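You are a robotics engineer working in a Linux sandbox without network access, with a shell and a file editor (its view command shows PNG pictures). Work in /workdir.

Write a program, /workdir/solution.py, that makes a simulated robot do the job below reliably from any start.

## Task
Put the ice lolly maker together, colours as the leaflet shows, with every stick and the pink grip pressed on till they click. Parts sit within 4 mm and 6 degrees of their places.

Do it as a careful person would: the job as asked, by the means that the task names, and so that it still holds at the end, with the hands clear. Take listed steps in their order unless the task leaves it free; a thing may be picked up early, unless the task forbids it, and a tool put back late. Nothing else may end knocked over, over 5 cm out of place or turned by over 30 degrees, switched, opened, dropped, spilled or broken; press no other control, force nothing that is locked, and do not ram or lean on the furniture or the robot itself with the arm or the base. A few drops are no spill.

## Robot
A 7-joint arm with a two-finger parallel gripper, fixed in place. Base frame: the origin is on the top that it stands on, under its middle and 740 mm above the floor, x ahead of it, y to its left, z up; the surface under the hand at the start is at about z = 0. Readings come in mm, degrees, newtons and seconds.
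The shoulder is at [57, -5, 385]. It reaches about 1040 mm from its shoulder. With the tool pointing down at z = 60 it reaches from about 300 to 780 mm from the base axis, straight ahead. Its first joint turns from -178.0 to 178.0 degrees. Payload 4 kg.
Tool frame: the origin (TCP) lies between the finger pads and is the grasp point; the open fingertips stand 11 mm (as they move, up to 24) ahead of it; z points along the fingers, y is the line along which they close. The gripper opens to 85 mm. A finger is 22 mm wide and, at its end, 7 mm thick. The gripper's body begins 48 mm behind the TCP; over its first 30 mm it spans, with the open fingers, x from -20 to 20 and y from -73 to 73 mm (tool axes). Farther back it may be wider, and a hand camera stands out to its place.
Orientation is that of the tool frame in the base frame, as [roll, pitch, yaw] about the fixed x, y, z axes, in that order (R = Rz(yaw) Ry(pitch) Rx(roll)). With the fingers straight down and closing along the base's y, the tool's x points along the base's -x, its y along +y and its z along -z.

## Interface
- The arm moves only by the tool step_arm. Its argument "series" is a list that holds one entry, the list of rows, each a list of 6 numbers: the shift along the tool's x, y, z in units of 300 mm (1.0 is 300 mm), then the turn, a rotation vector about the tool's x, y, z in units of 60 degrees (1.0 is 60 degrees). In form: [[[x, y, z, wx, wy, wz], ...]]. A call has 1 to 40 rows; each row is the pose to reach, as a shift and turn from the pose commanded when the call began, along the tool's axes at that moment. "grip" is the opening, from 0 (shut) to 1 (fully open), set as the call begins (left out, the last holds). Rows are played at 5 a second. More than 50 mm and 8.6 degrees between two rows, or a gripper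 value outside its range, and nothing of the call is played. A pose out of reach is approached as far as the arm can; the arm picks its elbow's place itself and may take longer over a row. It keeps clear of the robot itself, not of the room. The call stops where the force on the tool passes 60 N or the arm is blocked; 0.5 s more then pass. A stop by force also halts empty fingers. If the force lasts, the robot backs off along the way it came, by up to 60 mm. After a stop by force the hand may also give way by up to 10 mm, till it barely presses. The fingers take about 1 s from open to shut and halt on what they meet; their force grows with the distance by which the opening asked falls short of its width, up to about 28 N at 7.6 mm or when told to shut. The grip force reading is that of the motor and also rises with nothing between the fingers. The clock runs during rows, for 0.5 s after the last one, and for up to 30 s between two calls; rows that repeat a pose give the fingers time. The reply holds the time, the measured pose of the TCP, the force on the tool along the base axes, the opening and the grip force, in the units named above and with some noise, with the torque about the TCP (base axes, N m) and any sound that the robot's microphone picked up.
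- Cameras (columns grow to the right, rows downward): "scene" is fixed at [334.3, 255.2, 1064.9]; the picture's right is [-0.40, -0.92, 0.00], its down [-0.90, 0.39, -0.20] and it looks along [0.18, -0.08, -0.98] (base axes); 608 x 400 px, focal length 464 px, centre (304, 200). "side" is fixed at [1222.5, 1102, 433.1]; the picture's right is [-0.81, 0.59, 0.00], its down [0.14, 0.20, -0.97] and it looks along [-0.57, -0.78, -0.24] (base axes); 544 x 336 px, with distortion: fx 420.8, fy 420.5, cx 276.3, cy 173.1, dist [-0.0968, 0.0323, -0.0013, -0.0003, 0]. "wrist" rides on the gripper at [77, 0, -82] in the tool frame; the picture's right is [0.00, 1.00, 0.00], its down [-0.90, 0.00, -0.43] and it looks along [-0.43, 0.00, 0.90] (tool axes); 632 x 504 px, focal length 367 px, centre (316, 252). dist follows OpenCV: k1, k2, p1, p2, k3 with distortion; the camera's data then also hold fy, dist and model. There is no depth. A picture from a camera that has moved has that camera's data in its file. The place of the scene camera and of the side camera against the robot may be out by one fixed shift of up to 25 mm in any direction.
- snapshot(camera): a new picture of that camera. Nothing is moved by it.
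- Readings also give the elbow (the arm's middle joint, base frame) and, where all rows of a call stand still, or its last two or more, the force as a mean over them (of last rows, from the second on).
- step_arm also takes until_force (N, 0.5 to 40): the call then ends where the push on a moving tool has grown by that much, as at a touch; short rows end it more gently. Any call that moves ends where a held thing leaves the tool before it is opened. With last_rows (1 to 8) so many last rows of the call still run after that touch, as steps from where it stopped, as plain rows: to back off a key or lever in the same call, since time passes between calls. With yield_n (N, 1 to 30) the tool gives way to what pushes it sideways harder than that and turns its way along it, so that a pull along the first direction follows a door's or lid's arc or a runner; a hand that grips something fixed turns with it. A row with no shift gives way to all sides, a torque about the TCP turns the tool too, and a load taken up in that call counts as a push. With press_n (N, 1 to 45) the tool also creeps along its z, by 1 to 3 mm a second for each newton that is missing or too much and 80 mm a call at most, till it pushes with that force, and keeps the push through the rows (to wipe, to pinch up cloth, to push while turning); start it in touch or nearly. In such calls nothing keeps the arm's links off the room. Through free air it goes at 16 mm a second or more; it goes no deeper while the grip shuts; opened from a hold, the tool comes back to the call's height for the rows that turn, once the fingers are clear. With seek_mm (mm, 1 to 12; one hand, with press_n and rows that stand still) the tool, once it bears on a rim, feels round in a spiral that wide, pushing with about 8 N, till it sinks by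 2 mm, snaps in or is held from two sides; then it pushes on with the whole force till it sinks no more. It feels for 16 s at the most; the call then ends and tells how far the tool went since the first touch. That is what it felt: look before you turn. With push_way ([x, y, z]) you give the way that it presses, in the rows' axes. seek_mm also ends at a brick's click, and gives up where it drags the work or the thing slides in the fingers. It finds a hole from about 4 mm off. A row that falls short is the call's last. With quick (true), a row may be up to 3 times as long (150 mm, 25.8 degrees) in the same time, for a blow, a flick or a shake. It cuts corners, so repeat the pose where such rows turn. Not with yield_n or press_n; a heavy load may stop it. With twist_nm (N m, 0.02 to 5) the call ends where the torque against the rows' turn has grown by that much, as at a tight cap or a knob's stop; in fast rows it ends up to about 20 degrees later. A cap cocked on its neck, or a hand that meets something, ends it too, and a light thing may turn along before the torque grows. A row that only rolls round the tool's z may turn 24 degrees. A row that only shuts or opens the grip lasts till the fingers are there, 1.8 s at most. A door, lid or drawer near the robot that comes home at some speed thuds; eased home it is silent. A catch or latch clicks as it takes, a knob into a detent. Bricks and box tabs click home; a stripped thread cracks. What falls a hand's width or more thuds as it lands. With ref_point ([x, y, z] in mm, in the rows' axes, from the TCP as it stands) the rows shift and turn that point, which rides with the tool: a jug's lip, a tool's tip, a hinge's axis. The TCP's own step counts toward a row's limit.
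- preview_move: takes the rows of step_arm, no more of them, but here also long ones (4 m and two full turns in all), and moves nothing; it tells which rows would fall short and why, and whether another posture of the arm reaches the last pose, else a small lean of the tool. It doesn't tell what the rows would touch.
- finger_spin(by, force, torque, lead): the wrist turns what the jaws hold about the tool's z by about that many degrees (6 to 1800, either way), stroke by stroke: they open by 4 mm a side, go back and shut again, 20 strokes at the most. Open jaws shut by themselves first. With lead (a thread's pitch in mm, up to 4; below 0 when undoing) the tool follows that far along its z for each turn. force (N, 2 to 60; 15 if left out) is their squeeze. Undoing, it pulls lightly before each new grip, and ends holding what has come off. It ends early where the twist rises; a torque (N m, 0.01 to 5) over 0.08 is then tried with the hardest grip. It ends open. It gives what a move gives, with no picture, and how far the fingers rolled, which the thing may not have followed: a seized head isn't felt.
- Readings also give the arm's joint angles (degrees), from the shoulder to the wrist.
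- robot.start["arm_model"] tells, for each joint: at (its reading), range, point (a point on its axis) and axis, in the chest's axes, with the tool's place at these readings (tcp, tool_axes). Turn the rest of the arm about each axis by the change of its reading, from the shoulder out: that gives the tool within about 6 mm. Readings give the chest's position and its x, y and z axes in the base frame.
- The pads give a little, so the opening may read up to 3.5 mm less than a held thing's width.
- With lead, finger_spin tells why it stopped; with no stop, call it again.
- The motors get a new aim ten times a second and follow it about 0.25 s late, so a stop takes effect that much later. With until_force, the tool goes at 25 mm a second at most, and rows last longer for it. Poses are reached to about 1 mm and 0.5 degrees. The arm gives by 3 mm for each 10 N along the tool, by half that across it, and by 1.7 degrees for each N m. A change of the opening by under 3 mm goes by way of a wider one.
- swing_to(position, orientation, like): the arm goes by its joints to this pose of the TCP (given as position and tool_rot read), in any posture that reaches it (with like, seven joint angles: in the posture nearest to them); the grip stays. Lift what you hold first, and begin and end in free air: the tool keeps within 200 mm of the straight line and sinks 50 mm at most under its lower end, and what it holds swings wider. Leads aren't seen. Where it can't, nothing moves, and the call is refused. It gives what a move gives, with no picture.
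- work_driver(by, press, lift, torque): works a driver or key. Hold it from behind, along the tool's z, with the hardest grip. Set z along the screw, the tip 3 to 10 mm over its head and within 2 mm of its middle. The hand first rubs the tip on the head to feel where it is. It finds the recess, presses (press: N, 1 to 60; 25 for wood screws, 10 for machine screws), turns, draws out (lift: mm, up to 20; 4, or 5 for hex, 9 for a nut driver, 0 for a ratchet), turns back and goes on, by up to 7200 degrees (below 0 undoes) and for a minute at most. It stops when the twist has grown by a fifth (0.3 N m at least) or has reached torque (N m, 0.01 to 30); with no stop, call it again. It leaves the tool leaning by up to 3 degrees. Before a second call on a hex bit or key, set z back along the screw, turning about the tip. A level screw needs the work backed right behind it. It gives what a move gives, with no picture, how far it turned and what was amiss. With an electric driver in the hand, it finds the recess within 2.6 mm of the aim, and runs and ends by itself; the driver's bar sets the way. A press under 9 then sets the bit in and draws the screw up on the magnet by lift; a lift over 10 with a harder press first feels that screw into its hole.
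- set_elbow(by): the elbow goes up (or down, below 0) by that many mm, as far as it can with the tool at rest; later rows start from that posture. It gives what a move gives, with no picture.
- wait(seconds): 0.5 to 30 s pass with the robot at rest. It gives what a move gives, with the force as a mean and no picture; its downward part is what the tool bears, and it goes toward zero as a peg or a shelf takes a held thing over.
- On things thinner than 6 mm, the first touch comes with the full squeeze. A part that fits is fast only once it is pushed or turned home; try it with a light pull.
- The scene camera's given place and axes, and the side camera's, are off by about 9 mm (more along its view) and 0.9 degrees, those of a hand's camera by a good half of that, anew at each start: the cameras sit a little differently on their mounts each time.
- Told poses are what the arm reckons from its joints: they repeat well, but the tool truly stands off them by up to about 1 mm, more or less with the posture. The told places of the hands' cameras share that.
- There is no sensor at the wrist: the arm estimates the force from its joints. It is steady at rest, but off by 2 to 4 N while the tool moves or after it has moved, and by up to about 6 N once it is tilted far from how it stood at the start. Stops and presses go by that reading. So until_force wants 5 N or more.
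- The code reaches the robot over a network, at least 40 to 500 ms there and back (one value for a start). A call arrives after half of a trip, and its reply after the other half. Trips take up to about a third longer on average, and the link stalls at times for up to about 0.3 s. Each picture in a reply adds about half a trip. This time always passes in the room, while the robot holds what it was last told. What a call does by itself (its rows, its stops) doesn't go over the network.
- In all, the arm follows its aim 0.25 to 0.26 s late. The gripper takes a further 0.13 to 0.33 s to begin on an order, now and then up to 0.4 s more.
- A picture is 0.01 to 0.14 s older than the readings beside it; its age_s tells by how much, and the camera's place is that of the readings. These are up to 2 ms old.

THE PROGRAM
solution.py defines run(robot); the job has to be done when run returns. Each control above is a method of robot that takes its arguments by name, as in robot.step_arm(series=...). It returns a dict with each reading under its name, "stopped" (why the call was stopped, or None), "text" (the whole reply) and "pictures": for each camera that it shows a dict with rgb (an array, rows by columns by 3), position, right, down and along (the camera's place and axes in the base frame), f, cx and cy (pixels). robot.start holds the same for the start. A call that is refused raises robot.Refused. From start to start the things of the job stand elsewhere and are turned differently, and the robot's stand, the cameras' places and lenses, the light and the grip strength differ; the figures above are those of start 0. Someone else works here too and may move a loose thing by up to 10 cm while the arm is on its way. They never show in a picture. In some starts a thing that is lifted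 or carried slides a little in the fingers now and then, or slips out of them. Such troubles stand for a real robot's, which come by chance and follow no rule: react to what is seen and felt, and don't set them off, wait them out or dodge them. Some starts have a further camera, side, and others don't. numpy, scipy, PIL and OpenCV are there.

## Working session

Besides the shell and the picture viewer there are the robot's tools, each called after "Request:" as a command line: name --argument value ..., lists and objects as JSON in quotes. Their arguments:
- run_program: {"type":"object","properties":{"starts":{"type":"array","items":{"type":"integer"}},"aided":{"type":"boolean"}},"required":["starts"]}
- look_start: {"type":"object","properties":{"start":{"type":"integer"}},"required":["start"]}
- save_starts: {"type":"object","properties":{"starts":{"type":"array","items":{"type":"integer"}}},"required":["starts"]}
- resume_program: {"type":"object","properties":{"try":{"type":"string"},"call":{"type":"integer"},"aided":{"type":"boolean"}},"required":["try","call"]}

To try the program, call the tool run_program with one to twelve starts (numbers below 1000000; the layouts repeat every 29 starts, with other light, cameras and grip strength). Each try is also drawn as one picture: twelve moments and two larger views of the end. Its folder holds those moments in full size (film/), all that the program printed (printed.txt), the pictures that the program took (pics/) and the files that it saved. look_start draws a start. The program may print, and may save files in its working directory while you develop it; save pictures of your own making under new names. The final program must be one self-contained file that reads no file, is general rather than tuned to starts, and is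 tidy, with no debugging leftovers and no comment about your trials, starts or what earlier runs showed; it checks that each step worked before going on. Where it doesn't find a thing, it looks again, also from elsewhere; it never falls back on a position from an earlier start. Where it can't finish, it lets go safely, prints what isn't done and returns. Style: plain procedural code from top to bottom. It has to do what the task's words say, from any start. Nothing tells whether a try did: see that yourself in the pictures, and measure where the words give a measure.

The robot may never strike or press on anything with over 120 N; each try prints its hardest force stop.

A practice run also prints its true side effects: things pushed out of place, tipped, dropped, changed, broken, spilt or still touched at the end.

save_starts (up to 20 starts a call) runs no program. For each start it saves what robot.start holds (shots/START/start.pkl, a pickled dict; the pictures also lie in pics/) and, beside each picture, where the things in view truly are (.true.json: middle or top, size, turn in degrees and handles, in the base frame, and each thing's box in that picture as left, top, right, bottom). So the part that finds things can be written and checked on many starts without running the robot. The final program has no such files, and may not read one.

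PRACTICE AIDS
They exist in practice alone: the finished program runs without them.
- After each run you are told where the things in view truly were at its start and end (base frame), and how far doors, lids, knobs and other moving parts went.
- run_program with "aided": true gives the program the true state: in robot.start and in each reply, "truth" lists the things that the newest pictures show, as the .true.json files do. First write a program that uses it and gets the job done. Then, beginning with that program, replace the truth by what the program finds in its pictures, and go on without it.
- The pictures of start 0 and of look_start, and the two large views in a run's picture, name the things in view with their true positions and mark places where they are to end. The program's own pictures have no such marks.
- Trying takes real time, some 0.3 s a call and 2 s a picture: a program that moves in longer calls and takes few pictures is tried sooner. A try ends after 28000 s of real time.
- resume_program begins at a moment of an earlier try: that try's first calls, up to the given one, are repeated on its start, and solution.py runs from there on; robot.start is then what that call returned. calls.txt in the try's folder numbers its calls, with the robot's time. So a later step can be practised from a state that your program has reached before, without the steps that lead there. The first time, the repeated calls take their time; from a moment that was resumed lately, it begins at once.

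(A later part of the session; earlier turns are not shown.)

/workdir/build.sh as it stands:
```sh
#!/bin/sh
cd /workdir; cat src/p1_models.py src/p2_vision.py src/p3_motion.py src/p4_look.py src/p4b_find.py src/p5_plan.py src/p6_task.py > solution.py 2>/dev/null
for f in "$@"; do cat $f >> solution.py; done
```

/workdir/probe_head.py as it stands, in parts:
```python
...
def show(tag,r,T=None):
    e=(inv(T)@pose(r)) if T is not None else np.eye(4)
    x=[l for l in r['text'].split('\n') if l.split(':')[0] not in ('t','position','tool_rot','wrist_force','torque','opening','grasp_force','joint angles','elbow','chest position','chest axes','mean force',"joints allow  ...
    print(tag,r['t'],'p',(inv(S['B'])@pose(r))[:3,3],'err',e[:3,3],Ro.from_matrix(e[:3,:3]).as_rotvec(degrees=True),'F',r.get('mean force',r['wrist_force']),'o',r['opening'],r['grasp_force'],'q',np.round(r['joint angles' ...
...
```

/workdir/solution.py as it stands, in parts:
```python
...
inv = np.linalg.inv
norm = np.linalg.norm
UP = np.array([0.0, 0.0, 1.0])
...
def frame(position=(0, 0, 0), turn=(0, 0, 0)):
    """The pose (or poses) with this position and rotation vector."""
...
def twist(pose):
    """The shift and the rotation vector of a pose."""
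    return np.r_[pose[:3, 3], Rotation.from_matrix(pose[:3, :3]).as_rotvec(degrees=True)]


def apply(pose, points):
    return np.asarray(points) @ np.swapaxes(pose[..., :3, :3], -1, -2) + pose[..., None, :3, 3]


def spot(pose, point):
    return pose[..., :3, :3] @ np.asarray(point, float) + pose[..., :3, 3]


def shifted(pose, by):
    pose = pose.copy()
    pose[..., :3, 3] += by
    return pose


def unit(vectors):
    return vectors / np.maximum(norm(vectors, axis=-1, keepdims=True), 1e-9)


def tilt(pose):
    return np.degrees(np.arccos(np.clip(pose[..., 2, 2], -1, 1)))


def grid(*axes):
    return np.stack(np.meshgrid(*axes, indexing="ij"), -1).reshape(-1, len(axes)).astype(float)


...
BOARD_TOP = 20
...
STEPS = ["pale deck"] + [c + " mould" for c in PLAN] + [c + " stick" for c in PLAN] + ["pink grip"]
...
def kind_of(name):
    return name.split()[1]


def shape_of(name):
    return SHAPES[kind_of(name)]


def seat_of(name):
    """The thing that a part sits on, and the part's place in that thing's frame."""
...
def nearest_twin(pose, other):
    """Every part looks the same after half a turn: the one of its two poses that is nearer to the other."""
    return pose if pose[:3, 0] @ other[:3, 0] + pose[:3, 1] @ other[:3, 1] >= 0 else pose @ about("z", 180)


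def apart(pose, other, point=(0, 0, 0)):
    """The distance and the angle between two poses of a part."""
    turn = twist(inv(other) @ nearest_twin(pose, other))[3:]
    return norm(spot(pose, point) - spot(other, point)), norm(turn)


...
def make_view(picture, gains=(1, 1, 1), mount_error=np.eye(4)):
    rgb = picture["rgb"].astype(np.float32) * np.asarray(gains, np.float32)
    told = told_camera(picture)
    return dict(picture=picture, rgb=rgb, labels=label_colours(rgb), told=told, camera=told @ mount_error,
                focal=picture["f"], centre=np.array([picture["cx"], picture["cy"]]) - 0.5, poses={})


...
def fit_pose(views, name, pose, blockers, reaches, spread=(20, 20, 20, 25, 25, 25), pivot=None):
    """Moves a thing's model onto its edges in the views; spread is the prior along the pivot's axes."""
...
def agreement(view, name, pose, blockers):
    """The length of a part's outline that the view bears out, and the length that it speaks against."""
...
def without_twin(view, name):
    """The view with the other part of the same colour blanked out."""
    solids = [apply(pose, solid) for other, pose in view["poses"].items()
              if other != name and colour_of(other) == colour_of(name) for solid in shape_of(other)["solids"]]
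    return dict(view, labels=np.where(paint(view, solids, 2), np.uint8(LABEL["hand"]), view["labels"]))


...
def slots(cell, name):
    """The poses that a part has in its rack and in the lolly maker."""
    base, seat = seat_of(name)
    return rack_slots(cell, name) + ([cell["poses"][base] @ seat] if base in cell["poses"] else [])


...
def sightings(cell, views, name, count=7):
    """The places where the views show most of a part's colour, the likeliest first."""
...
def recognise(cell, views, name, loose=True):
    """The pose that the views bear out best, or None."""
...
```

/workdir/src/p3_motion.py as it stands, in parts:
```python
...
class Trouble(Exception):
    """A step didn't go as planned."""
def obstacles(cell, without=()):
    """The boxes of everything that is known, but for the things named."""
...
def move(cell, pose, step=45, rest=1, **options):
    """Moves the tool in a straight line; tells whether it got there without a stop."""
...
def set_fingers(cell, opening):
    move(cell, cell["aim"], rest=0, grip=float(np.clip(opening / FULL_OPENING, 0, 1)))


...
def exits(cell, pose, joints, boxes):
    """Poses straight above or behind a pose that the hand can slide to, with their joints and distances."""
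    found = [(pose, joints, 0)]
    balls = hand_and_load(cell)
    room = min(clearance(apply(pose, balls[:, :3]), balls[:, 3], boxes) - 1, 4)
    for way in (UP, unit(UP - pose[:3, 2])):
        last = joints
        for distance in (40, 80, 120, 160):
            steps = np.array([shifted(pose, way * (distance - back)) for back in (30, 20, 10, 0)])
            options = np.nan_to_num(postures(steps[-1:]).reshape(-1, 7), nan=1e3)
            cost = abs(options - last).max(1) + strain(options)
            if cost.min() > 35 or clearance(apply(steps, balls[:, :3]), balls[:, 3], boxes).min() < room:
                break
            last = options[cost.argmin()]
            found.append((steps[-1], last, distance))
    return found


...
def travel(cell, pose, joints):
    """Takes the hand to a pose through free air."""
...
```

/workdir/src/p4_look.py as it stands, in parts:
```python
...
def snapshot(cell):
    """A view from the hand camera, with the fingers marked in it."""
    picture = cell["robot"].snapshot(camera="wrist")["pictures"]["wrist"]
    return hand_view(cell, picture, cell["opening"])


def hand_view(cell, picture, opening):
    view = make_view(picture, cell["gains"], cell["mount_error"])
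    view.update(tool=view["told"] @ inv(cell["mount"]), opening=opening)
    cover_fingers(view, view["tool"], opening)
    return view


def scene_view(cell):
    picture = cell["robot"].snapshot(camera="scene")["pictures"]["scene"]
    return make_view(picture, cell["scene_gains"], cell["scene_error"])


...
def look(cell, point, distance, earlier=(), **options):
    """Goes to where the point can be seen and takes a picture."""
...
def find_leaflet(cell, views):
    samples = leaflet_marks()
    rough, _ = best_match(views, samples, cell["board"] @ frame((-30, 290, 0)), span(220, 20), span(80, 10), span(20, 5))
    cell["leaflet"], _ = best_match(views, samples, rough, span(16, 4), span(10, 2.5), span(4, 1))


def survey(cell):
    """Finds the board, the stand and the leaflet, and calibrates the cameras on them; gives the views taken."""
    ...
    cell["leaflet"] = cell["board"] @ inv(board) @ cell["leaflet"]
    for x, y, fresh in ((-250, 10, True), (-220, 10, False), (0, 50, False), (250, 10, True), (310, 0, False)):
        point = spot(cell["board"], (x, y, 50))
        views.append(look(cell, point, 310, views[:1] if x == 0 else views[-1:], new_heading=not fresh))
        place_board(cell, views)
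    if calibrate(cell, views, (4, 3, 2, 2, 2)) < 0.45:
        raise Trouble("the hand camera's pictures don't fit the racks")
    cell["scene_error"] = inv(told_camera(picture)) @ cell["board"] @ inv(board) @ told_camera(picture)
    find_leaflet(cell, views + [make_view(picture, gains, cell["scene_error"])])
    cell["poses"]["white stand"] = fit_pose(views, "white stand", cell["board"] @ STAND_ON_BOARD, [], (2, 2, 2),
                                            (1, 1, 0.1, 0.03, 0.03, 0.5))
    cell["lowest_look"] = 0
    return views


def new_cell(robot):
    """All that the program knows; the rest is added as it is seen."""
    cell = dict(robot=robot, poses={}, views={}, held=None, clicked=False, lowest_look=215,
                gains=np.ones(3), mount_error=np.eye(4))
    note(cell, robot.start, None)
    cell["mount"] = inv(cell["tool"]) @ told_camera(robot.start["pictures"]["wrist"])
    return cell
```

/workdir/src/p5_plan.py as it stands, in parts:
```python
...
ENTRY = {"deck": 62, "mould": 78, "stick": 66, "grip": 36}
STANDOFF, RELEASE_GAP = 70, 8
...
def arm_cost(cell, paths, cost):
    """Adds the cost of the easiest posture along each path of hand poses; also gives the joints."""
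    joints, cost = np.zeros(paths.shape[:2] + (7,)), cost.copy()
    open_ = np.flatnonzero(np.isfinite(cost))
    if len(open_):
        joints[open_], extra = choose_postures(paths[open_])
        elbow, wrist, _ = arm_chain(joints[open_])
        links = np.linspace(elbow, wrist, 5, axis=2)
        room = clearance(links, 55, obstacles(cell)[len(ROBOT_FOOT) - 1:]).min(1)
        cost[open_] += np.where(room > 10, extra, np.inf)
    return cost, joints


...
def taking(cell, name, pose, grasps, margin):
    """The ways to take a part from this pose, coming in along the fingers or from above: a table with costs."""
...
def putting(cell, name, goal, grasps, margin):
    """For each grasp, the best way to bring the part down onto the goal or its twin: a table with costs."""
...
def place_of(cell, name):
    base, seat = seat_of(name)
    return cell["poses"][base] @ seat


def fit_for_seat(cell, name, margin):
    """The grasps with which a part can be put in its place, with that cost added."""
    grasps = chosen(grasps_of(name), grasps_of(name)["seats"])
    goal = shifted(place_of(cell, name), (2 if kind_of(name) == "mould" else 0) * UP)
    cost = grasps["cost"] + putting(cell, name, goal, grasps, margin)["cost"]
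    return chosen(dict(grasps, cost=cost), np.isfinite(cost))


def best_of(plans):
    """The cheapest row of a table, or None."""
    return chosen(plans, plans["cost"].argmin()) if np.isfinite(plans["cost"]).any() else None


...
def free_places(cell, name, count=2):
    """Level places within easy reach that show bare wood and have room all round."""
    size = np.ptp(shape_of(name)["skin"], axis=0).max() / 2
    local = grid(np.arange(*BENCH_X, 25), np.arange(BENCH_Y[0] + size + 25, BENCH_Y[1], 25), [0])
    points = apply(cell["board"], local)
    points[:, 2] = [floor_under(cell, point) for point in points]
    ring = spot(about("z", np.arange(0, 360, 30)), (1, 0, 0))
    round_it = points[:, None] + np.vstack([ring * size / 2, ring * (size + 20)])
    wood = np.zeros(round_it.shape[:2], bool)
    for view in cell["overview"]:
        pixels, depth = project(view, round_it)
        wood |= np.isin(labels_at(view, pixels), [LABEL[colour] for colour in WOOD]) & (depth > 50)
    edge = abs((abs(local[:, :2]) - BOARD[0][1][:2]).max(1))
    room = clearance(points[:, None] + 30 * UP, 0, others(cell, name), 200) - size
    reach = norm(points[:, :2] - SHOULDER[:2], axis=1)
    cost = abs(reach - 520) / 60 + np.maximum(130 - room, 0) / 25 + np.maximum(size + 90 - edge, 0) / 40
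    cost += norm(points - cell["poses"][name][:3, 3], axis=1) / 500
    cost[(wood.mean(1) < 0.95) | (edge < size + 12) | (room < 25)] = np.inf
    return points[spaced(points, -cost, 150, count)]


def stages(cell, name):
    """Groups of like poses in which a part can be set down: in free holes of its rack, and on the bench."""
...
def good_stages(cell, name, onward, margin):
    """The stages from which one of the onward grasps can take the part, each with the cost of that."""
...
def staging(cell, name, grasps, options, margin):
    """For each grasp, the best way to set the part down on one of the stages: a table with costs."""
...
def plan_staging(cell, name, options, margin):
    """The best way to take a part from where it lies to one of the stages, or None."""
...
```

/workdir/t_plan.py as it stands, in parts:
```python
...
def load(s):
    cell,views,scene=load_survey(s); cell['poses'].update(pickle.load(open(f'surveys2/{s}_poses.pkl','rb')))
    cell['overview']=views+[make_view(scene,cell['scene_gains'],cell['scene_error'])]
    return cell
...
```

```bash
cd /workdir && cat > src/p6_task.py <<'EOF'


# ---------------------------------------------------------------- keeping track of the parts

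def seen_well(cell, view, name, pose):
    good, bad = agreement(without_twin(view, name), name, pose, obstacles(cell, [name]))
    return good > 45 and good > 1.5 * bad


def adopt(cell, name, pose, views):
    """Keeps a part's pose and the newest views that bear it out."""
    cell["poses"][name] = pose
    cell["views"][name] = [view for view in views if seen_well(cell, view, name, pose)][-4:]


def take_stock(cell):
    """Surveys the bench and finds as many of the parts as the views show."""
    views, found = survey(cell), {}
    for view in views:
        view["poses"] = cell["poses"]
    for loose in (False, True):
        for name in STEPS:
            pose = None if name in cell["poses"] else recognise(cell, views, name, loose)
            if pose is not None:
                cell["poses"][name] = found[name] = pose
    for view in views:
        view["poses"] = dict(cell["poses"])
    for name, pose in found.items():
        adopt(cell, name, pose, views)


def forget(cell, name, place=None):
    """Drops a part's pose, and keeps where to begin looking for it."""
    pose = cell["poses"].pop(name, None)
    cell["last_seen"][name] = spot(pose, shape_of(name)["core"]) if place is None else place


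def examine(cell, name, place, views):
    """Looks at a place from several sides and recognises the part there; tells whether that worked."""
    for _ in range(3):
        views = views + [look(cell, place, 230, views, things=([name], place + grid(*[(-20, 20)] * 2, (5, 20))))]
        pose = recognise(cell, views, name)
        if pose is not None:
            place = spot(pose, shape_of(name)["core"])
            if sum(seen_well(cell, view, name, pose) for view in views) >= 2:
                adopt(cell, name, refit(cell, name, pose, views), views)
                return True
    return False


def search(cell, name):
    """Finds a part: round where it was last, where the scene camera sees its colour, or anywhere on the bench."""
    places = [cell["last_seen"][name]] if name in cell["last_seen"] else []
    places += list(sightings(cell, [without_twin(scene_view(cell), name)], name, 2))
    places += list(apply(cell["board"], grid((300, 0, -300, 550, -480), (-30, 150, -250), [20])))
    for place in places:
        try:
            view = look(cell, place, 350)
            pose = recognise(cell, [view], name)
            hints = [spot(pose, shape_of(name)["core"])] if pose is not None else []
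            hints += list(sightings(cell, [without_twin(view, name)], name, 1))
            if hints and examine(cell, name, hints[0], [view]):
                return
        except Trouble:
            continue
    raise Trouble(f"the {name} is nowhere to be seen")


def refit(cell, name, pose, views, reaches=(6, 4, 3, 2, 2), spread=(4, 4, 4, 5, 5, 5)):
    return fit_pose([without_twin(view, name) for view in views], name, pose, obstacles(cell, [name]), reaches, spread)


def update(cell, name, view):
    """Refines a part's pose with a new view; forgets it and raises where the view shows that it has gone."""
    pose, blockers = cell["poses"][name], obstacles(cell, [name])
    if agreement(without_twin(view, name), name, pose, blockers).sum() < 35:
        return
    alone = refit(cell, name, pose, [view], (12, 8, 6, 4, 3), (3, 3, 1, 3, 3, 5))
    distance, angle = apart(alone, pose, shape_of(name)["core"])
    if distance > 4 or angle > 8 or not seen_well(cell, view, name, alone):
        forget(cell, name)
        raise Trouble(f"the {name} isn't where it was")
    views = cell["views"][name] + [view]
    both = refit(cell, name, alone, views, (3, 2, 2), (2, 2, 2, 2, 2, 3))
    if seen_well(cell, view, name, both):
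        adopt(cell, name, both, views)
    else:
        adopt(cell, name, alone, [view])


def in_place(cell, name):
    """Whether a part sits in its place, and has clicked if it is to."""
    if name not in cell["poses"] or seat_of(name)[0] not in cell["poses"]:
        return False
    distance, angle = apart(cell["poses"][name], place_of(cell, name), shape_of(name)["core"])
    return distance < 3 and angle < 5 and (name in cell["fast"] or kind_of(name) not in CLICKING)


# ---------------------------------------------------------------- handling

CLICKING = ("stick", "grip")
TOUCH_FORCE, PRESS_FORCE = 8, 16


def slide(cell, pose, force, step=12):
    """Moves to a pose until the push grows by the force; gives the distance that is left."""
    if move(cell, pose, step, until_force=force):
        return 0
    return norm(cell["tool"][:3, 3] - pose[:3, 3])


def withdraw(cell):
    """Takes the hand back from where it is by about a finger's length."""
    ways = exits(cell, cell["aim"], cell["joints"], obstacles(cell))
    move(cell, min(ways, key=lambda way: abs(way[2] - 80))[0], step=20)


def check_grip(cell):
    """Raises where the fingers have lost what they held."""
    if cell["held"] and cell["opening"] < 0.8:
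        name, held = cell["held"]
        cell["held"] = None
        place = spot(cell["tool"] @ held, shape_of(name)["core"])
        forget(cell, name, np.r_[place[:2], BOARD_TOP])
        raise Trouble(f"the {name} has slipped out of the fingers")


def measure_hold(cell, guesses=()):
    """Finds how the part sits in the fingers; gives the view."""
    check_grip(cell)
    name, held = cell["held"]
    view = snapshot(cell)
    tool, clear, blockers = view["tool"], without_twin(view, name), obstacles(cell)
    pads = frame((0, 0, 14))
    slipped = [pads @ frame((0, 0, z), (0, angle, 0)) @ inv(pads) @ held
               for z in (0, 8) for angle in (-15, 15, -35, 35, 0)]
    best = -np.inf, held
    for starts in ([held, *guesses], slipped):
        for start in starts:
            pose = fit_pose([clear], name, tool @ start, blockers, (30, 20, 12, 8, 5, 3, 2, 2),
                            (5, 1, 5, 4, 8, 4), tool @ pads)
            good, bad = agreement(clear, name, pose, blockers)
            best = max(best, ((good - bad) / (good + bad + 20), inv(tool) @ pose), key=lambda fit: fit[0])
        if best[0] > 0.45:
            break
    if best[0] > 0.1:
        cell["held"] = name, best[1]
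    cell["hold_seen"] = best[0] > 0.1
    view["poses"][name] = tool @ cell["held"][1]
    return view


def pick(cell, name, plan):
    """Takes a part as planned and lifts it clear."""
    set_fingers(cell, plan["width"] + plan["gap"])
    travel(cell, shifted(cell["poses"][name] @ plan["hand"], plan["way_in"]), plan["joints"])
    update(cell, name, snapshot(cell))
    pose = cell["poses"][name]
    hand = pose @ plan["hand"]
    move(cell, shifted(hand, 0.8 * plan["way_in"]), step=20, rest=0)
    if slide(cell, shifted(hand, 0.15 * plan["way_in"]), TOUCH_FORCE) > 0 or slide(cell, hand, TOUCH_FORCE, 2) > 2:
        move(cell, shifted(hand, plan["way_in"]), step=20)
        forget(cell, name)
        raise Trouble(f"the fingers met something on their way to the {name}")
    set_fingers(cell, 0)
    if not max(0.8, plan["width"] - 9) < cell["opening"] < plan["width"] + 5:
        set_fingers(cell, plan["width"] + plan["gap"])
        move(cell, shifted(hand, plan["way_in"]), step=20)
        forget(cell, name)
        raise Trouble(f"the fingers didn't close on the {name} as they should")
    cell.update(held=(name, inv(plan["firm"])), stages=plan.get("stages"))
    forget(cell, name)
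    for offset in plan["way_out"][[3, 6]]:
        if slide(cell, shifted(hand, offset), 20, 20) > 5:
            check_grip(cell)
            set_fingers(cell, plan["width"] + plan["gap"])
            cell["held"] = None
            move(cell, shifted(cell["aim"], plan["way_in"]), step=20)
            raise Trouble(f"the {name} doesn't come free")
    measure_hold(cell, [inv(plan["hand"])])


def held_grasp(cell):
    """A table with the grasp that the hand has now."""
    hands = inv(cell["held"][1])[None]
    return dict(hand=hands, firm=hands, width=np.array([cell["opening"]]), cost=np.zeros(1))


def bring_above(cell, plan):
    """Carries the part to above its goal and measures the hold there; tells whether the hold is still the same."""
    name, held = cell["held"]
    travel(cell, shifted(plan["goal"] @ inv(held), ENTRY[kind_of(name)] * UP), plan["joints"])
    view = measure_hold(cell)
    distance, angle = apart(cell["held"][1], held, shape_of(name)["core"])
    return view if distance < 3 and angle < 4 else None


def let_go(cell):
    """Opens the fingers, takes the hand back and looks where the part has come to rest."""
    name, held = cell["held"]
    pose = cell["tool"] @ held
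    cell["aim"] = cell["tool"]
    set_fingers(cell, cell["opening"] + RELEASE_GAP)
    cell["held"], cell["poses"][name] = None, pose
    withdraw(cell)
    view = snapshot(cell)
    starts = [pose] + [nearest_twin(slot, pose) for slot in slots(cell, name) if apart(slot, pose)[0] < 40]
    fits = [refit(cell, name, start, [view], (14, 10, 7, 5, 3, 2, 2), (3, 3, 2, 4, 4, 4)) for start in starts]
    pose = max(fits, key=lambda fit: agreement(without_twin(view, name), name, fit, obstacles(cell, [name])) @ [1, -1])
    view["poses"][name] = pose
    adopt(cell, name, pose, [view])


def insert(cell, plan):
    """Lowers the held part into its place, and presses it home if it is to click."""
    name, kind = cell["held"][0], kind_of(cell["held"][0])
    view = bring_above(cell, plan)
    if view is None:
        return
    if kind in ("mould", "stick"):
        update(cell, seat_of(name)[0], view)
    hand = nearest_twin(place_of(cell, name), plan["goal"]) @ inv(cell["held"][1])
    above = shifted(hand, ENTRY[kind] * UP)
    move(cell, above, step=20)
    cell["clicked"] = False
    left = slide(cell, shifted(hand, 8 * UP), PRESS_FORCE if kind == "stick" else TOUCH_FORCE, 3)
    check_grip(cell)
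    if left > ENTRY[kind] - 35 and left > 3:
        move(cell, above, step=20)
        raise Trouble(f"the {name} doesn't go in")
    if kind in CLICKING:
        for depth in (4, 8):
            if not cell["clicked"]:
                slide(cell, shifted(hand, -depth * UP), PRESS_FORCE if depth == 4 else TOUCH_FORCE, 1)
        if cell["clicked"]:
            cell["fast"].add(name)
    elif not left:
        slide(cell, shifted(hand, UP), TOUCH_FORCE, 2)
    check_grip(cell)
    let_go(cell)


def set_down(cell, plan):
    """Puts the held part on a stage."""
    if bring_above(cell, plan) is not None:
        hand = plan["goal"] @ inv(cell["held"][1])
        move(cell, shifted(hand, ENTRY[kind_of(cell["held"][0])] * UP), step=20)
        if not slide(cell, shifted(hand, 8 * UP), TOUCH_FORCE):
            slide(cell, shifted(hand, -1.5 * UP), TOUCH_FORCE - 2, 1.5)
        check_grip(cell)
        let_go(cell)


def deliver(cell, due):
    """Puts the held part in its place if it is due and the grasp allows that, or else on a stage."""
    name, grasp = cell["held"][0], held_grasp(cell)
    if name == due and cell["hold_seen"] and not cell["stages"]:
        plan = best_of(putting(cell, name, shifted(place_of(cell, name), UP), grasp, 0.5))
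        if plan:
            return insert(cell, plan)
    for options in stage_options(cell, name):
        for lift in (0, 4, 12):
            plan = options and best_of(staging(cell, name, grasp, [(c, shifted(p, lift * UP)) for c, p in options], 1))
            if plan:
                return set_down(cell, plan)
    raise Trouble(f"there is no place to put the {name} down")


def stage_options(cell, name):
    if cell["stages"]:
        yield cell["stages"]
    yield good_stages(cell, name, fit_for_seat(cell, name, 2), 2)
    yield [(0, pose) for group in stages(cell, name) for pose in group]


def plan_pick(cell, name):
    """The part to take next on the way to putting this one in its place, and how to take it."""
    for margin in (2, 0.5):
        onward = fit_for_seat(cell, name, margin)
        direct = best_of(taking(cell, name, cell["poses"][name], onward, margin))
        if direct and direct["cost"] < 9:
            return name, direct
        staged = plan_staging(cell, name, good_stages(cell, name, onward, margin), margin)
        if direct and (not staged or direct["cost"] < staged["cost"] + 6):
            return name, direct
        if staged:
            return name, staged
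    raise Trouble(f"there is no way to take the {name}")


def install(cell, name):
    """Does one step of the leaflet, going by what is seen and felt after each action."""
    setbacks = 0
    for _ in range(24):
        try:
            check_grip(cell)
            if cell["held"]:
                deliver(cell, name)
            elif seat_of(name)[0] not in cell["poses"]:
                search(cell, seat_of(name)[0])
            elif name not in cell["poses"]:
                search(cell, name)
            elif in_place(cell, name):
                return
            elif len(cell["views"][name]) < 2 and tilt(cell["poses"][name]) > 8:
                views = cell["views"][name]
                forget(cell, name)
                examine(cell, name, cell["last_seen"][name], views)
            else:
                pick(cell, *plan_pick(cell, name))
        except Trouble as trouble:
            print(f"{name}: {trouble}")
            setbacks += 1
            if setbacks > 6:
                break
    raise Trouble(f"the {name} won't go in its place")


def run(robot):
    cell = new_cell(robot)
    try:
        take_stock(cell)
        for name in STEPS:
            install(cell, name)
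        look(cell, spot(cell["poses"]["white stand"], (0, 0, 100)), 300)
    except Trouble as trouble:
        print(f"Stopped: {trouble}")
EOF
python - <<'EOF'
s=open('/workdir/src/p4_look.py').read()
s=s.replace('''    view.update(tool=view["told"] @ inv(cell["mount"]), opening=opening)
    cover_fingers''','''    view.update(tool=view["told"] @ inv(cell["mount"]), opening=opening, poses=dict(cell["poses"]))
    cover_fingers''')
s=s.replace('''    return make_view(picture, cell["scene_gains"], cell["scene_error"])
''','''    return dict(make_view(picture, cell["scene_gains"], cell["scene_error"]), poses=dict(cell["poses"]))
''')
s=s.replace('''    find_leaflet(cell, views + [make_view(picture, gains, cell["scene_error"])])
''','''    cell["overview"] = views + [make_view(picture, gains, cell["scene_error"])]
    find_leaflet(cell, cell["overview"])
''')
s=s.replace('''    cell = dict(robot=robot, poses={}, views={}, held=None, clicked=False, lowest_look=215,
                gains''','''    cell = dict(robot=robot, poses={}, views={}, last_seen={}, fast=set(), held=None, clicked=False, lowest_look=215,
                gains''')
open('/workdir/src/p4_look.py','w').write(s)
s=open('/workdir/src/p3_motion.py').read()
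s=s.replace('''    for way in (UP, unit(UP - pose[:3, 2])):''','''    for way in (-pose[:3, 2], UP, unit(UP - pose[:3, 2])):''')
open('/workdir/src/p3_motion.py','w').write(s)
s=open('/workdir/src/p5_plan.py').read()
s=s.replace('''    cost += norm(points - cell["poses"][name][:3, 3], axis=1) / 500
''','''    cost += norm(points - cell["poses"]["white stand"][:3, 3], axis=1) / 500
''')
s=s.replace('''        cost[open_] += np.where(room > 10, extra, np.inf)''','''        cost[open_] += np.where(room > 10, extra, np.inf) + np.power((180 - tilt(paths[open_, -1])) / 70, 3)''')
open('/workdir/src/p5_plan.py','w').write(s)
EOF
cat > dbg.py <<'EOF'


# ---- development only
import pickle as _pk, time as _time, traceback as _tb
_CZ = dict(stick=-6.5, mould=40, grip=28, deck=13)
_S = dict(truth={}, t=0, calls=0, pics=0, log=[], cell=None)
_LOG = open("log.txt", "w")
def _say(*a):
    print(f"[{_S['t']:5.0f} c{_S['calls']} p{_S['pics']}]", *a, file=_LOG, flush=True)
def _tn(n): return {'pale deck': 'pale blue deck plate', 'pink grip': 'pink carrying grip'}.get(n, n.replace(' ', ' lolly '))
def _err(name, pose):
    t = _S['truth'].get(_tn(name))
    if not t: return ''
    c = t.get('centre')
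    return f"err {np.round(spot(pose, (0, 0, _CZ[kind_of(name)])) - c, 1).tolist()} dtilt {tilt(pose) - t.get('tilt', 0):.1f}" if c is not None else ''
class _Robot:
    def __init__(self, robot):
        self._r = robot; self.start = robot.start; self.Refused = robot.Refused
    def __getattr__(self, name):
        f = getattr(self._r, name)
        def call(**kw):
            _S['calls'] += 1
            r = f(**kw)
            _S['t'] = r.get('t', _S['t']); _S['pics'] += len(r.get('pictures') or {})
            if r.get('truth'):
                tr = r['truth']
                _S['truth'] = {x['name']: x for x in tr} if isinstance(tr, list) else tr
            heard = [l for l in r['text'].splitlines() if l.startswith('heard')]
            if r.get('stopped') or heard or 'out of reach' in r['text']:
                _say('   !', name, str(r.get('stopped'))[:90], heard, 'OOR' * ('out of reach' in r['text']), r.get('wrist_force'))
            return r
        return call
def _wrap(fn, after=None, before=None):
    f = globals()[fn]
    def g(*a, **k):
        if before: before(*a, **k)
        try:
            r = f(*a, **k)
        except Trouble as e:
            _say(' TROUBLE in', fn, e); raise
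        if after: after(r, *a, **k)
        return r
    globals()[fn] = g
def _desc(cell, name, pl):
    H = pl['firm']; T = cell['poses'][name] @ pl['hand']
    return f"{name} tilt {tilt(cell['poses'][name]):.0f} w{pl['width']:.1f} lean {180 - tilt(H):.0f} skew {norm(twist(inv(H) @ pl['hand'])[3:]):.0f} world {180 - tilt(T):.0f} gap {pl['gap']:.0f} cost {pl['cost']:.1f} slide {norm(pl['way_out'][3, :2]):.0f} {'STAGE' * ('stages' in pl)}"
def _dump(cell, tag):
    keep = {k: v for k, v in cell.items() if k not in ('robot', 'views', 'overview')}
    _S['log'].append(dict(tag=tag, pics=_S['pics'], calls=_S['calls'], truth=_S['truth'], cell=_pk.loads(_pk.dumps(keep))))
_wrap('pick', before=lambda c, n, p: (_say('PICK', _desc(c, n, p)), _dump(c, 'pick ' + n)))
def _b_hold(c, g=()): _S['h0'] = c['held'][1] if c['held'] else None
def _a_hold(v, c, g=()):
    n, h = c['held']
    _say('  hold', n, f"op {c['opening']:.1f}", np.round(twist(frame((0, 0, -14)) @ h @ inv(_S['h0']) @ frame((0, 0, 14))), 1).tolist(), agreement(without_twin(v, n), n, v['tool'] @ h, obstacles(c)).round().tolist(), _err(n, v['tool'] @ h))
_wrap('measure_hold', _a_hold, _b_hold)
def _b_up(c, n, v): _S['p0'] = c['poses'][n]
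_wrap('update', lambda r, c, n, v: _say('  update', n, np.round(apart(c['poses'][n], _S['p0'], shape_of(n)['core']), 1).tolist(), len(c['views'][n]), agreement(without_twin(v, n), n, c['poses'][n], obstacles(c, [n])).round().tolist(), _err(n, c['poses'][n])), _b_up)
def _b_go(c): _S['n'] = c['held'][0]; _say('  release', 'force', c['force'].tolist())
def _a_go(r, c):
    n = _S['n']; b = seat_of(n)[0]
    _say('  rest', n, f"tilt {tilt(c['poses'][n]):.0f}", np.round(apart(c['poses'][n], place_of(c, n), shape_of(n)['core']), 1).tolist() if b in c['poses'] else '', len(c['views'].get(n, [])), _err(n, c['poses'][n]))
_wrap('let_go', _a_go, _b_go)
_wrap('insert', before=lambda c, p: _say(' insert', f"{p['cost']:.1f}"))
_wrap('set_down', before=lambda c, p: _say(' set_down', f"{p['cost']:.1f} tilt {tilt(p['goal']):.0f}", np.round(spot(inv(c['board']), p['goal'][:3, 3])).tolist()))
_wrap('search', lambda r, c, n: _say(' found', n, f"tilt {tilt(c['poses'][n]):.0f}", _err(n, c['poses'][n])), lambda c, n: _say(' SEARCH', n))
_wrap('examine', lambda r, c, n, p, v: _say('  examine', n, r, _err(n, c['poses'][n]) if r else ''))
_wrap('take_stock', lambda r, c: _say('stock; missing', [n for n in STEPS if n not in c['poses']], twist(c['mount_error']).round(1).tolist()))
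_wrap('snapshot', lambda r, c: _dump(c, 'snap'))
for _f in ('travel', 'deliver', 'plan_pick'): _wrap(_f)
_run = run
def run(robot):
    t0 = _time.time()
    try:
        _run(_Robot(robot))
    except Exception:
        _say(_tb.format_exc()); print(_tb.format_exc()[-600:])
    _say('END real', round(_time.time() - t0), 'cpu', round(_time.process_time()))
    print('t', _S['t'], 'real', round(_time.time() - t0), 'cpu', round(_time.process_time()))
    _pk.dump(_S['log'], open('log.pkl', 'wb'))
EOF
./build.sh dbg.py; python -c "
import json;print(json.load(open('shots/1/pics/000_scene.true.json'))if 0 else '')"; ls shots/1/pics; head -c 700 shots/1/pics/*scene*.true.json; python -m pyflakes solution.py 2>&1 | head
```

```text
000_scene.json
000_scene.png
000_scene.true.json
000_side.json
000_side.png
000_side.true.json
000_wrist.json
000_wrist.png
000_wrist.true.json
{"time_s": 0.0, "things": [{"name": "pale blue deck plate", "centre": [314.0, -785.0, 33.0], "size": [214.0, 132.0, 26.0], "yaw": 43.0, "tilt": 0, "foot_top_z": [20.0, 46.0], "box": [128, 192, 213, 306]}, {"name": "red lolly mould", "centre": [280.0, -590.0, 60.0], "size": [50.0, 28.0, 80.0], "yaw": -135.0, "tilt": 0, "foot_top_z": [20.0, 100.0], "box": [251, 247, 271, 280]}, {"name": "orange lolly mould", "centre": [121.0, -661.0, 60.0], "size": [50.0, 28.0, 80.0], "yaw": 67.0, "tilt": 0, "foot_top_z": [20.0, 100.0], "box": [255, 164, 279, 200]}, {"name": "yellow lolly mould", "centre": [166.0, -704.0, 60.0], "size": [50.0, 28.0, 80.0], "yaw": -135.0, "tilt": 0, "foot_top_z": [20.0, 100.0],
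python3.13: No module named pyflakes
```

Request:
run_program --starts '[0,1]' --aided true

```text
start 0: the program ran to its end; ended at 129 s after 54 calls; force stops 0; side effects: none; picture: runs/011_start0/film.png
truly, at the start (base frame, mm): pale blue deck plate middle [779.0, 348.0, 33.0], turned -45.0 degrees; red lolly mould middle [502.0, -10.0, 60.0], turned -121.0 degrees; orange lolly mould middle [636.0, 325.0, 60.0], turned -45.0 degrees; yellow lolly mould middle [704.0, 166.0, 60.0], turned -45.0 degrees; green lolly mould middle [693.0, 269.0, 60.0], turned -45.0 degrees; blue lolly mould middle [750.0, 212.0, 60.0], turned -45.0 degrees; purple lolly mould middle [623.0, 132.0, 60.0], turned -77.0 degrees; red lolly stick middle [556.0, 48.0, 36.0], turned 74.0 degrees; orange lolly stick middle [460.0, -64.0, 74.0], turned -135.0 degrees; yellow lolly stick middle [361.0, 35.0, 74.0], turned -135.0 degrees; green lolly stick middle [369.0, -176.0, 36.0], turned -133.0 degrees; blue lolly stick middle [301.0, -25.0, 74.0], turned -135.0 degrees; purple lolly stick middle [410.0, -14.0, 74.0], turned -135.0 degrees; pink carrying grip middle [307.0, -205.0, 48.0], turned 179.0 degrees; walnut drying board middle [527.0, 117.0, 40.0], turned -135.0 degrees; white lolly stand middle [488.0, 155.0, 82.0], turned -135.0 degrees
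truly, at the end (base frame, mm): pale blue deck plate middle [488.0, 157.0, 105.0], turned -135.0 degrees; red lolly mould middle [503.0, -29.0, 42.0], turned -56.0 degrees; orange lolly mould middle [636.0, 325.0, 60.0], turned -45.0 degrees; yellow lolly mould middle [704.0, 166.0, 60.0], turned -45.0 degrees; green lolly mould middle [693.0, 269.0, 60.0], turned -45.0 degrees; blue lolly mould middle [750.0, 212.0, 60.0], turned -45.0 degrees; purple lolly mould middle [623.0, 132.0, 60.0], turned -77.0 degrees; red lolly stick middle [556.0, 48.0, 36.0], turned 74.0 degrees; orange lolly stick middle [460.0, -64.0, 74.0], turned -135.0 degrees; yellow lolly stick middle [361.0, 35.0, 74.0], turned -135.0 degrees; green lolly stick middle [369.0, -176.0, 36.0], turned -133.0 degrees; blue lolly stick middle [301.0, -25.0, 74.0], turned -135.0 degrees; purple lolly stick middle [410.0, -14.0, 74.0], turned -135.0 degrees; pink carrying grip middle [307.0, -205.0, 48.0], turned 179.0 degrees; walnut drying board middle [527.0, 117.0, 40.0], turned -135.0 degrees; white lolly stand middle [488.0, 156.0, 82.0], turned -135.0 degrees
red mould: the arm stopped on its way: the held thing left the tool; the commanded pose is now the measured one
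red mould: the red mould has slipped out of the fingers
red mould: no clear way for the arm
red mould: no clear way for the arm
red mould: no clear way for the arm
red mould: no clear way for the arm
red mould: no clear way for the arm
Stopped: the red mould won't go in its place
t 129.0 real 281 cpu 24

start 1: the program ran to its end; ended at 165 s after 96 calls; force stops 0; side effects: il mould red is still touched; picture: runs/011_start1/film.png
truly, at the start (base frame, mm): pale blue deck plate middle [314.0, -785.0, 33.0], turned 43.0 degrees; red lolly mould middle [280.0, -590.0, 60.0], turned -135.0 degrees; orange lolly mould middle [121.0, -661.0, 60.0], turned 67.0 degrees; yellow lolly mould middle [166.0, -704.0, 60.0], turned -135.0 degrees; green lolly mould middle [269.0, -693.0, 60.0], turned -135.0 degrees; blue lolly mould middle [212.0, -749.0, 60.0], turned -135.0 degrees; purple lolly mould middle [223.0, -647.0, 60.0], turned -135.0 degrees; red lolly stick middle [-74.0, -350.0, 74.0], turned 135.0 degrees; orange lolly stick middle [-22.0, -553.0, 36.0], turned 55.0 degrees; yellow lolly stick middle [91.0, -334.0, 36.0], turned -124.0 degrees; green lolly stick middle [-73.0, -212.0, 36.0], turned 162.0 degrees; blue lolly stick middle [73.0, -604.0, 36.0], turned 84.0 degrees; purple lolly stick middle [7.0, -507.0, 34.0], turned 120.0 degrees; pink carrying grip middle [-179.0, -308.0, 48.0], turned -83.0 degrees; lolly leaflet middle [-67.0, -764.0, 133.0], turned 126.0 degrees; walnut drying board middle [117.0, -527.0, 40.0], turned 135.0 degrees
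truly, at the end (base frame, mm): pale blue deck plate middle [156.0, -489.0, 105.0], turned -45.0 degrees; red lolly mould middle [142.0, -416.0, 147.0], turned -45.0 degrees; orange lolly mould middle [121.0, -661.0, 60.0], turned 67.0 degrees; yellow lolly mould middle [166.0, -704.0, 60.0], turned -135.0 degrees; green lolly mould middle [269.0, -693.0, 60.0], turned -135.0 degrees; blue lolly mould middle [212.0, -749.0, 60.0], turned -135.0 degrees; purple lolly mould middle [223.0, -647.0, 60.0], turned -135.0 degrees; red lolly stick middle [-74.0, -350.0, 74.0], turned 135.0 degrees; orange lolly stick middle [-22.0, -553.0, 36.0], turned 55.0 degrees; yellow lolly stick middle [91.0, -334.0, 36.0], turned -124.0 degrees; green lolly stick middle [-73.0, -212.0, 36.0], turned 162.0 degrees; blue lolly stick middle [73.0, -604.0, 36.0], turned 84.0 degrees; purple lolly stick middle [7.0, -507.0, 34.0], turned 120.0 degrees; pink carrying grip middle [-179.0, -308.0, 48.0], turned -83.0 degrees; white lolly stand middle [156.0, -488.0, 82.0], turned 135.0 degrees; walnut drying board middle [117.0, -527.0, 40.0], turned 135.0 degrees
red mould: the red mould doesn't go in
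red mould: the red mould doesn't go in
red mould: the red mould doesn't go in
red mould: the red mould doesn't go in
red mould: the red mould doesn't go in
red mould: the red mould doesn't go in
red mould: the red mould doesn't go in
Stopped: the red mould won't go in its place
t 165.2 real 399 cpu 15
```

```bash
cd /workdir && cat runs/011_start0/log.txt; cat runs/011_start1/log.txt | head -30; ls runs/011_start0 runs/011_start0/pics; tail -25 runs/011_start0/calls.txt | cut -c1-200
```

```text
[   36 c12 p6] stock; missing [] [0.6, 0.6, 1.5, 0.1, -0.1, 0.2]
[   36 c12 p6] PICK pale deck tilt 0 w40.0 lean 16 skew 0 world 16 gap 18 cost 0.2 slide 0 
[   50 c16 p7]   update pale deck [0.3, 0.1] 4 [864.0, 0.0] err [-0.2, -0.3, 0.6] dtilt 0.0
[   63 c23 p8]   hold pale deck op 40.1 [0.0, 0.0, 0.7, -0.2, 0.2, -0.1] [505.0, 0.0] err [-1.0, 0.1, -0.1] dtilt 0.0
[   63 c23 p8]  insert 0.0
[   72 c27 p9]   hold pale deck op 40.1 [-0.0, 0.4, 0.0, 0.2, 0.0, 0.0] [506.0, 0.0] err [-0.6, 0.8, -0.2] dtilt 0.2
[   80 c30 p9]   release force [1.3, -0.6, -2.0]
[   83 c33 p10]   rest pale deck tilt 0 [1.3, 0.1] 1 err [-1.0, 0.1, 0.3] dtilt 0.1
[   83 c33 p10] PICK red mould tilt 0 w27.7 lean 0 skew 0 world 0 gap 18 cost 1.1 slide 0 
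[   88 c36 p11]   update red mould [0.1, 0.3] 4 [112.0, 0.0] err [-0.9, 0.4, 0.7] dtilt 0.3
[  100 c43 p12]   hold red mould op 27.6 [0.6, 0.3, 0.4, 0.6, -0.8, 0.4] [103.0, 0.0] err [-0.9, 1.0, 0.5] dtilt 0.1
[  100 c43 p12]  insert 0.9
[  104 c44 p12]    ! swing_to the held thing left the tool; the commanded pose is now the measured one ['heard: thud']  [0.7, -0.1, 0.5]
[  104 c44 p12]  TROUBLE in travel the arm stopped on its way: the held thing left the tool; the commanded pose is now the measured one
[  104 c44 p12]  TROUBLE in insert the arm stopped on its way: the held thing left the tool; the commanded pose is now the measured one
[  104 c44 p12]  TROUBLE in deliver the arm stopped on its way: the held thing left the tool; the commanded pose is now the measured one
[  104 c44 p12]  SEARCH red mould
[  115 c49 p15]   examine red mould True err [-0.5, 0.2, 0.6] dtilt -0.4
[  115 c49 p15]  found red mould tilt 84 err [-0.5, 0.2, 0.6] dtilt -0.4
[  115 c49 p15] PICK red mould tilt 84 w27.7 lean 56 skew 20 world 28 gap 18 cost 10.2 slide 0 STAGE
[  118 c50 p15]  TROUBLE in travel no clear way for the arm
[  118 c50 p15]  TROUBLE in pick no clear way for the arm
[  118 c50 p15] PICK red mould tilt 84 w27.7 lean 56 skew 20 world 28 gap 18 cost 10.2 slide 0 STAGE
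[  121 c51 p15]  TROUBLE in travel no clear way for the arm
[  121 c51 p15]  TROUBLE in pick no clear way for the arm
[  121 c51 p15] PICK red mould tilt 84 w27.7 lean 56 skew 20 world 28 gap 18 cost 10.2 slide 0 STAGE
[  124 c52 p15]  TROUBLE in travel no clear way for the arm
[  124 c52 p15]  TROUBLE in pick no clear way for the arm
[  124 c52 p15] PICK red mould tilt 84 w27.7 lean 56 skew 20 world 28 gap 18 cost 10.2 slide 0 STAGE
[  126 c53 p15]  TROUBLE in travel no clear way for the arm
[  126 c53 p15]  TROUBLE in pick no clear way for the arm
[  126 c53 p15] PICK red mould tilt 84 w27.7 lean 56 skew 20 world 28 gap 18 cost 10.2 slide 0 STAGE
[  129 c54 p15]  TROUBLE in travel no clear way for the arm
[  129 c54 p15]  TROUBLE in pick no clear way for the arm
[  129 c54 p15] END real 281 cpu 24
[   32 c12 p6] stock; missing [] [0.2, 5.7, -2.4, 0.1, -0.1, -0.1]
[   32 c12 p6] PICK pale deck tilt 0 w40.0 lean 24 skew 0 world 24 gap 18 cost 2.9 slide 0 
[   53 c17 p7]   update pale deck [0.3, 0.2] 4 [854.0, 0.0] err [0.1, -0.5, -0.2] dtilt 0.1
[   65 c24 p8]   hold pale deck op 40.0 [-0.4, -0.4, -0.2, 0.1, -0.0, -0.1] [695.0, 0.0] err [-0.1, -1.1, -0.8] dtilt 0.1
[   65 c24 p8]  insert 0.0
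[   75 c28 p9]   hold pale deck op 40.0 [-0.1, 0.3, -0.0, 0.2, 0.0, 0.0] [694.0, 0.0] err [-0.7, -0.1, -0.2] dtilt 0.2
[   83 c31 p9]   release force [-1.0, 0.0, 0.1]
[   86 c34 p10]   rest pale deck tilt 0 [0.9, 0.2] 1 err [-0.6, -0.3, -0.1] dtilt 0.1
[   86 c34 p10] PICK red mould tilt 1 w27.7 lean 0 skew 0 world 1 gap 18 cost 1.1 slide 0 
[   91 c37 p11]   update red mould [0.2, 0.2] 4 [134.0, 2.0] err [-0.9, -1.1, -0.0] dtilt 0.4
[  104 c44 p12]   hold red mould op 27.7 [-0.7, -0.3, -0.1, 0.5, -0.8, 0.2] [89.0, 24.0] err [-0.2, -0.8, -0.3] dtilt 0.5
[  104 c44 p12]  insert 1.1
[  111 c47 p13]   hold red mould op 27.7 [0.3, 0.0, 2.2, 0.2, -6.8, -0.1] [76.0, 11.0] err [-3.3, 2.7, -2.5] dtilt 5.6
[  111 c47 p13]  insert 0.7
[  115 c51 p14]   hold red mould op 27.7 [-0.1, -0.0, -0.2, -0.3, 0.8, -0.1] [89.0, 12.0] err [-2.7, 2.2, -2.3] dtilt -6.0
[  115 c51 p14]   update pale deck [0.1, 0.1] 2 [582.0, 16.0] err [-0.5, -0.4, -0.3] dtilt 0.1
[  118 c53 p14]    ! step_arm stopped in row 7: the force on the tool changed by as much as was asked; the commanded pos []  [-0.9, 0.9, 1.4]
[  120 c54 p14]  TROUBLE in insert the red mould doesn't go in
[  120 c54 p14]  TROUBLE in deliver the red mould doesn't go in
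[  120 c54 p14]  insert 0.7
[  122 c58 p15]   hold red mould op 27.7 [-0.0, 0.0, 0.2, 0.2, -0.5, -0.0] [86.0, 14.0] err [-3.3, 2.5, -2.2] dtilt -5.5
[  122 c58 p15]   update pale deck [0.1, 0.1] 3 [578.0, 12.0] err [-0.5, -0.5, -0.3] dtilt 0.2
[  126 c60 p15]    ! step_arm stopped in row 8: the force on the tool changed by as much as was asked; the commanded pos []  [-1.4, 0.6, 1.4]
[  127 c61 p15]  TROUBLE in insert the red mould doesn't go in
[  127 c61 p15]  TROUBLE in deliver the red mould doesn't go in
[  127 c61 p15]  insert 0.6
[  130 c65 p16]   hold red mould op 27.7 [-0.0, -0.0, -0.2, -0.2, 0.5, -0.2] [86.0, 13.0] err [-3.1, 2.1, -2.3] dtilt -6.3
[  130 c65 p16]   update pale deck [0.1, 0.0] 4 [572.0, 21.0] err [-0.5, -0.5, -0.3] dtilt 0.2
[  134 c67 p16]    ! step_arm stopped in row 8: the force on the tool changed by as much as was asked; the commanded pos []  [-0.7, 0.4, 1.0]
[  135 c68 p16]  TROUBLE in insert the red mould doesn't go in
runs/011_start0:
calls.txt
film
film.png
log.pkl
log.txt
pics
printed.txt
solution.py

runs/011_start0/pics:
000_scene.json
000_scene.png
000_side.json
000_side.png
000_wrist.json
000_wrist.png
002_wrist.json
002_wrist.png
005_wrist.json
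005_wrist.png
008_wrist.json
008_wrist.png
010_wrist.json
010_wrist.png
013_wrist.json
013_wrist.png
016_wrist.json
016_wrist.png
022_wrist.json
022_wrist.png
031_wrist.json
031_wrist.png
036_wrist.json
036_wrist.png
043_wrist.json
043_wrist.png
047_wrist.json
047_wrist.png
056_wrist.json
056_wrist.png
059_scene.json
059_scene.png
061_wrist.json
061_wrist.png
064_wrist.json
064_wrist.png
30 80.1 s step_arm
31 81.4 s step_arm
32 83.0 s step_arm
33 83.2 s snapshot
34 85.2 s step_arm
35 87.7 s swing_to
36 87.9 s snapshot
37 88.9 s step_arm
38 91.6 s step_arm
39 93.7 s step_arm
40 95.1 s step_arm
41 97.8 s step_arm
42 100.4 s step_arm
43 100.6 s snapshot
44 103.8 s swing_to
45 103.9 s snapshot
46 105.7 s swing_to
47 105.8 s snapshot
48 114.6 s swing_to
49 114.8 s snapshot
50 118.3 s step_arm
51 121.1 s step_arm
52 123.7 s step_arm
53 126.3 s step_arm
54 129.0 s step_arm
```

View /workdir/runs/011_start0/film.png

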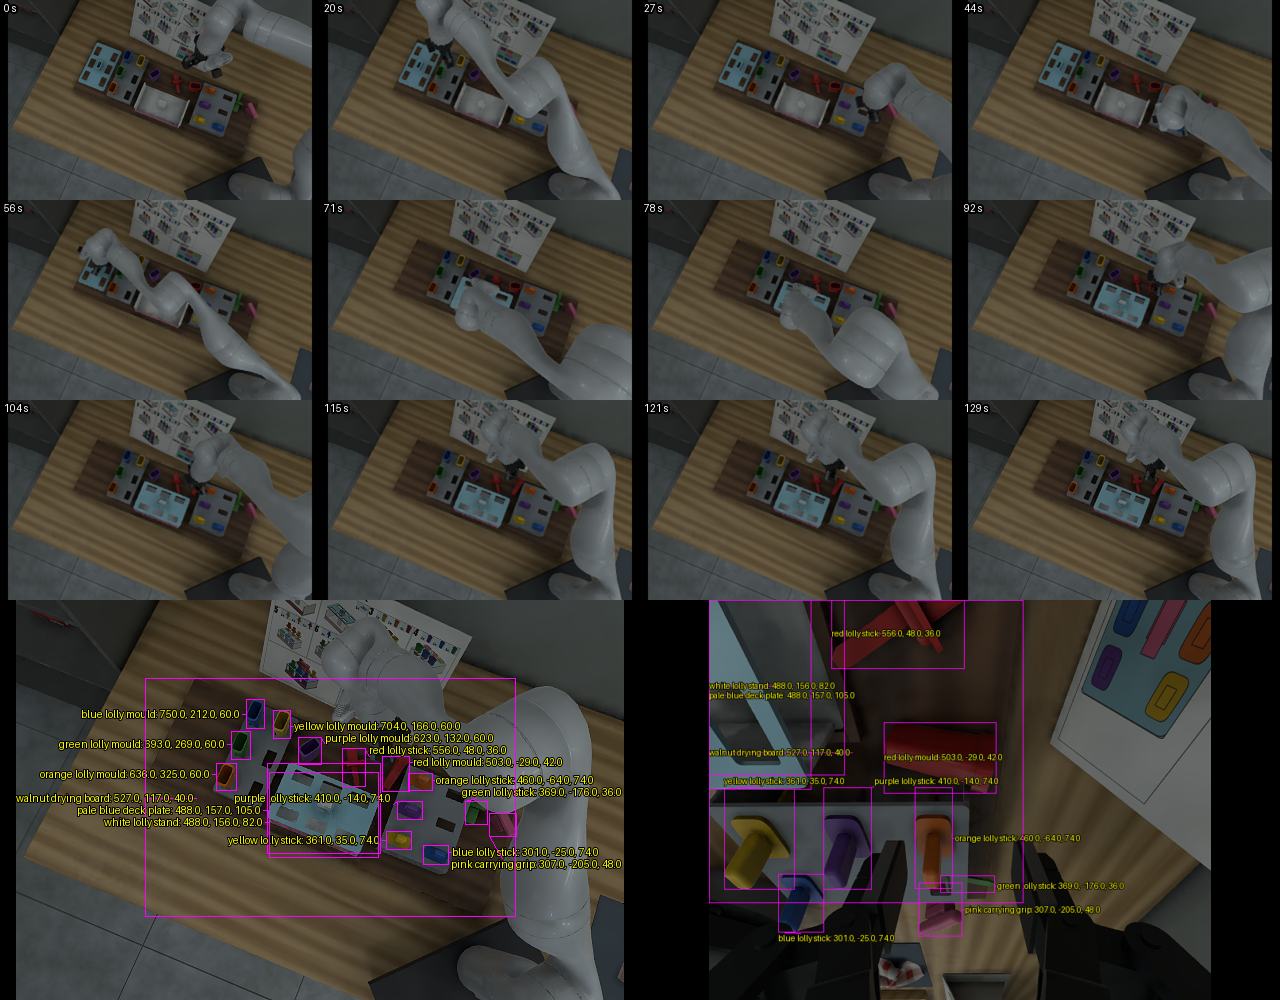

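```bash
cd /workdir && ls runs/011_start1/pics | grep wrist.png | tr '\n' ' '; cat sheet.py; cat runs/011_start1/calls.txt | sed -n 34,54p | tr '\n' ';'
```

```text
000_wrist.png 002_wrist.png 005_wrist.png 008_wrist.png 010_wrist.png 013_wrist.png 016_wrist.png 023_wrist.png 032_wrist.png 037_wrist.png 044_wrist.png 048_wrist.png 057_wrist.png 061_wrist.png 065_wrist.png 073_wrist.png 082_wrist.png 090_wrist.png 098_wrist.png 105_wrist.png 113_wrist.png import sys,cv2,numpy as np
def sheet(files,dst,cols=2,s=1.25,gain=None):
    ims=[]
    for f in files:
        im=cv2.imread(f) if isinstance(f,str) else f
        g=gain or min(2.0,235/np.percentile(im,99.5))
        im=np.clip(im*float(g),0,255).astype(np.uint8)
        im=cv2.resize(im,None,fx=s,fy=s,interpolation=cv2.INTER_CUBIC if s>1 else cv2.INTER_AREA)
        if isinstance(f,str): cv2.putText(im,f.split('/')[-1][:-4],(6,18),0,.55,(0,255,255),1)
        ims.append(im)
    H=max(i.shape[0] for i in ims); W=max(i.shape[1] for i in ims)
    ims=[np.pad(i,((0,H-i.shape[0]),(0,W-i.shape[1]),(0,0))) for i in ims]
    while len(ims)%cols: ims.append(np.zeros_like(ims[0]))
    cv2.imwrite(dst,np.vstack([np.hstack(ims[i:i+cols]) for i in range(0,len(ims),cols)]))
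if __name__=='__main__':
    sheet(sys.argv[4:],sys.argv[1],int(sys.argv[2]),float(sys.argv[3]))
34 85.9 s snapshot;35 88.0 s step_arm;36 91.0 s swing_to;37 91.1 s snapshot;38 92.1 s step_arm;39 94.8 s step_arm;40 96.8 s step_arm;41 98.6 s step_arm;42 101.2 s step_arm;43 103.8 s step_arm;44 103.9 s snapshot;45 109.9 s swing_to;46 111.4 s step_arm;47 111.5 s snapshot;48 112.6 s step_arm;49 113.8 s swing_to;50 115.0 s step_arm;51 115.2 s snapshot;52 116.4 s step_arm;53 118.5 s step_arm;54 119.5 s step_arm;
```

```bash
cd /workdir && python sheet.py v/a.png 2 1 runs/011_start0/pics/043_wrist.png runs/011_start1/pics/044_wrist.png runs/011_start1/pics/048_wrist.png runs/011_start1/pics/057_wrist.png; ls runs/011_start0/pics/056*; python - <<'EOF'
import json
for f in ['runs/011_start0/pics/056_wrist.json','runs/011_start0/pics/047_wrist.json']: print(json.load(open(f)))
EOF
```

```text
runs/011_start0/pics/056_wrist.json
runs/011_start0/pics/056_wrist.png
{'position': [461.1, -75.2, 285.1], 'right': [-0.8532, 0.5216, 0.0052], 'down': [0.4724, 0.7684, 0.4318], 'along': [0.2212, 0.3709, -0.902], 'f': 367.4, 'cx': 316.0, 'cy': 252.0, 'age_s': 0.019}
{'position': [461.1, -75.3, 267.2], 'right': [-0.8525, 0.5226, 0.0059], 'down': [0.4735, 0.7675, 0.4321], 'along': [0.2213, 0.3712, -0.9018], 'f': 367.4, 'cx': 316.0, 'cy': 252.0, 'age_s': 0.045}
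```

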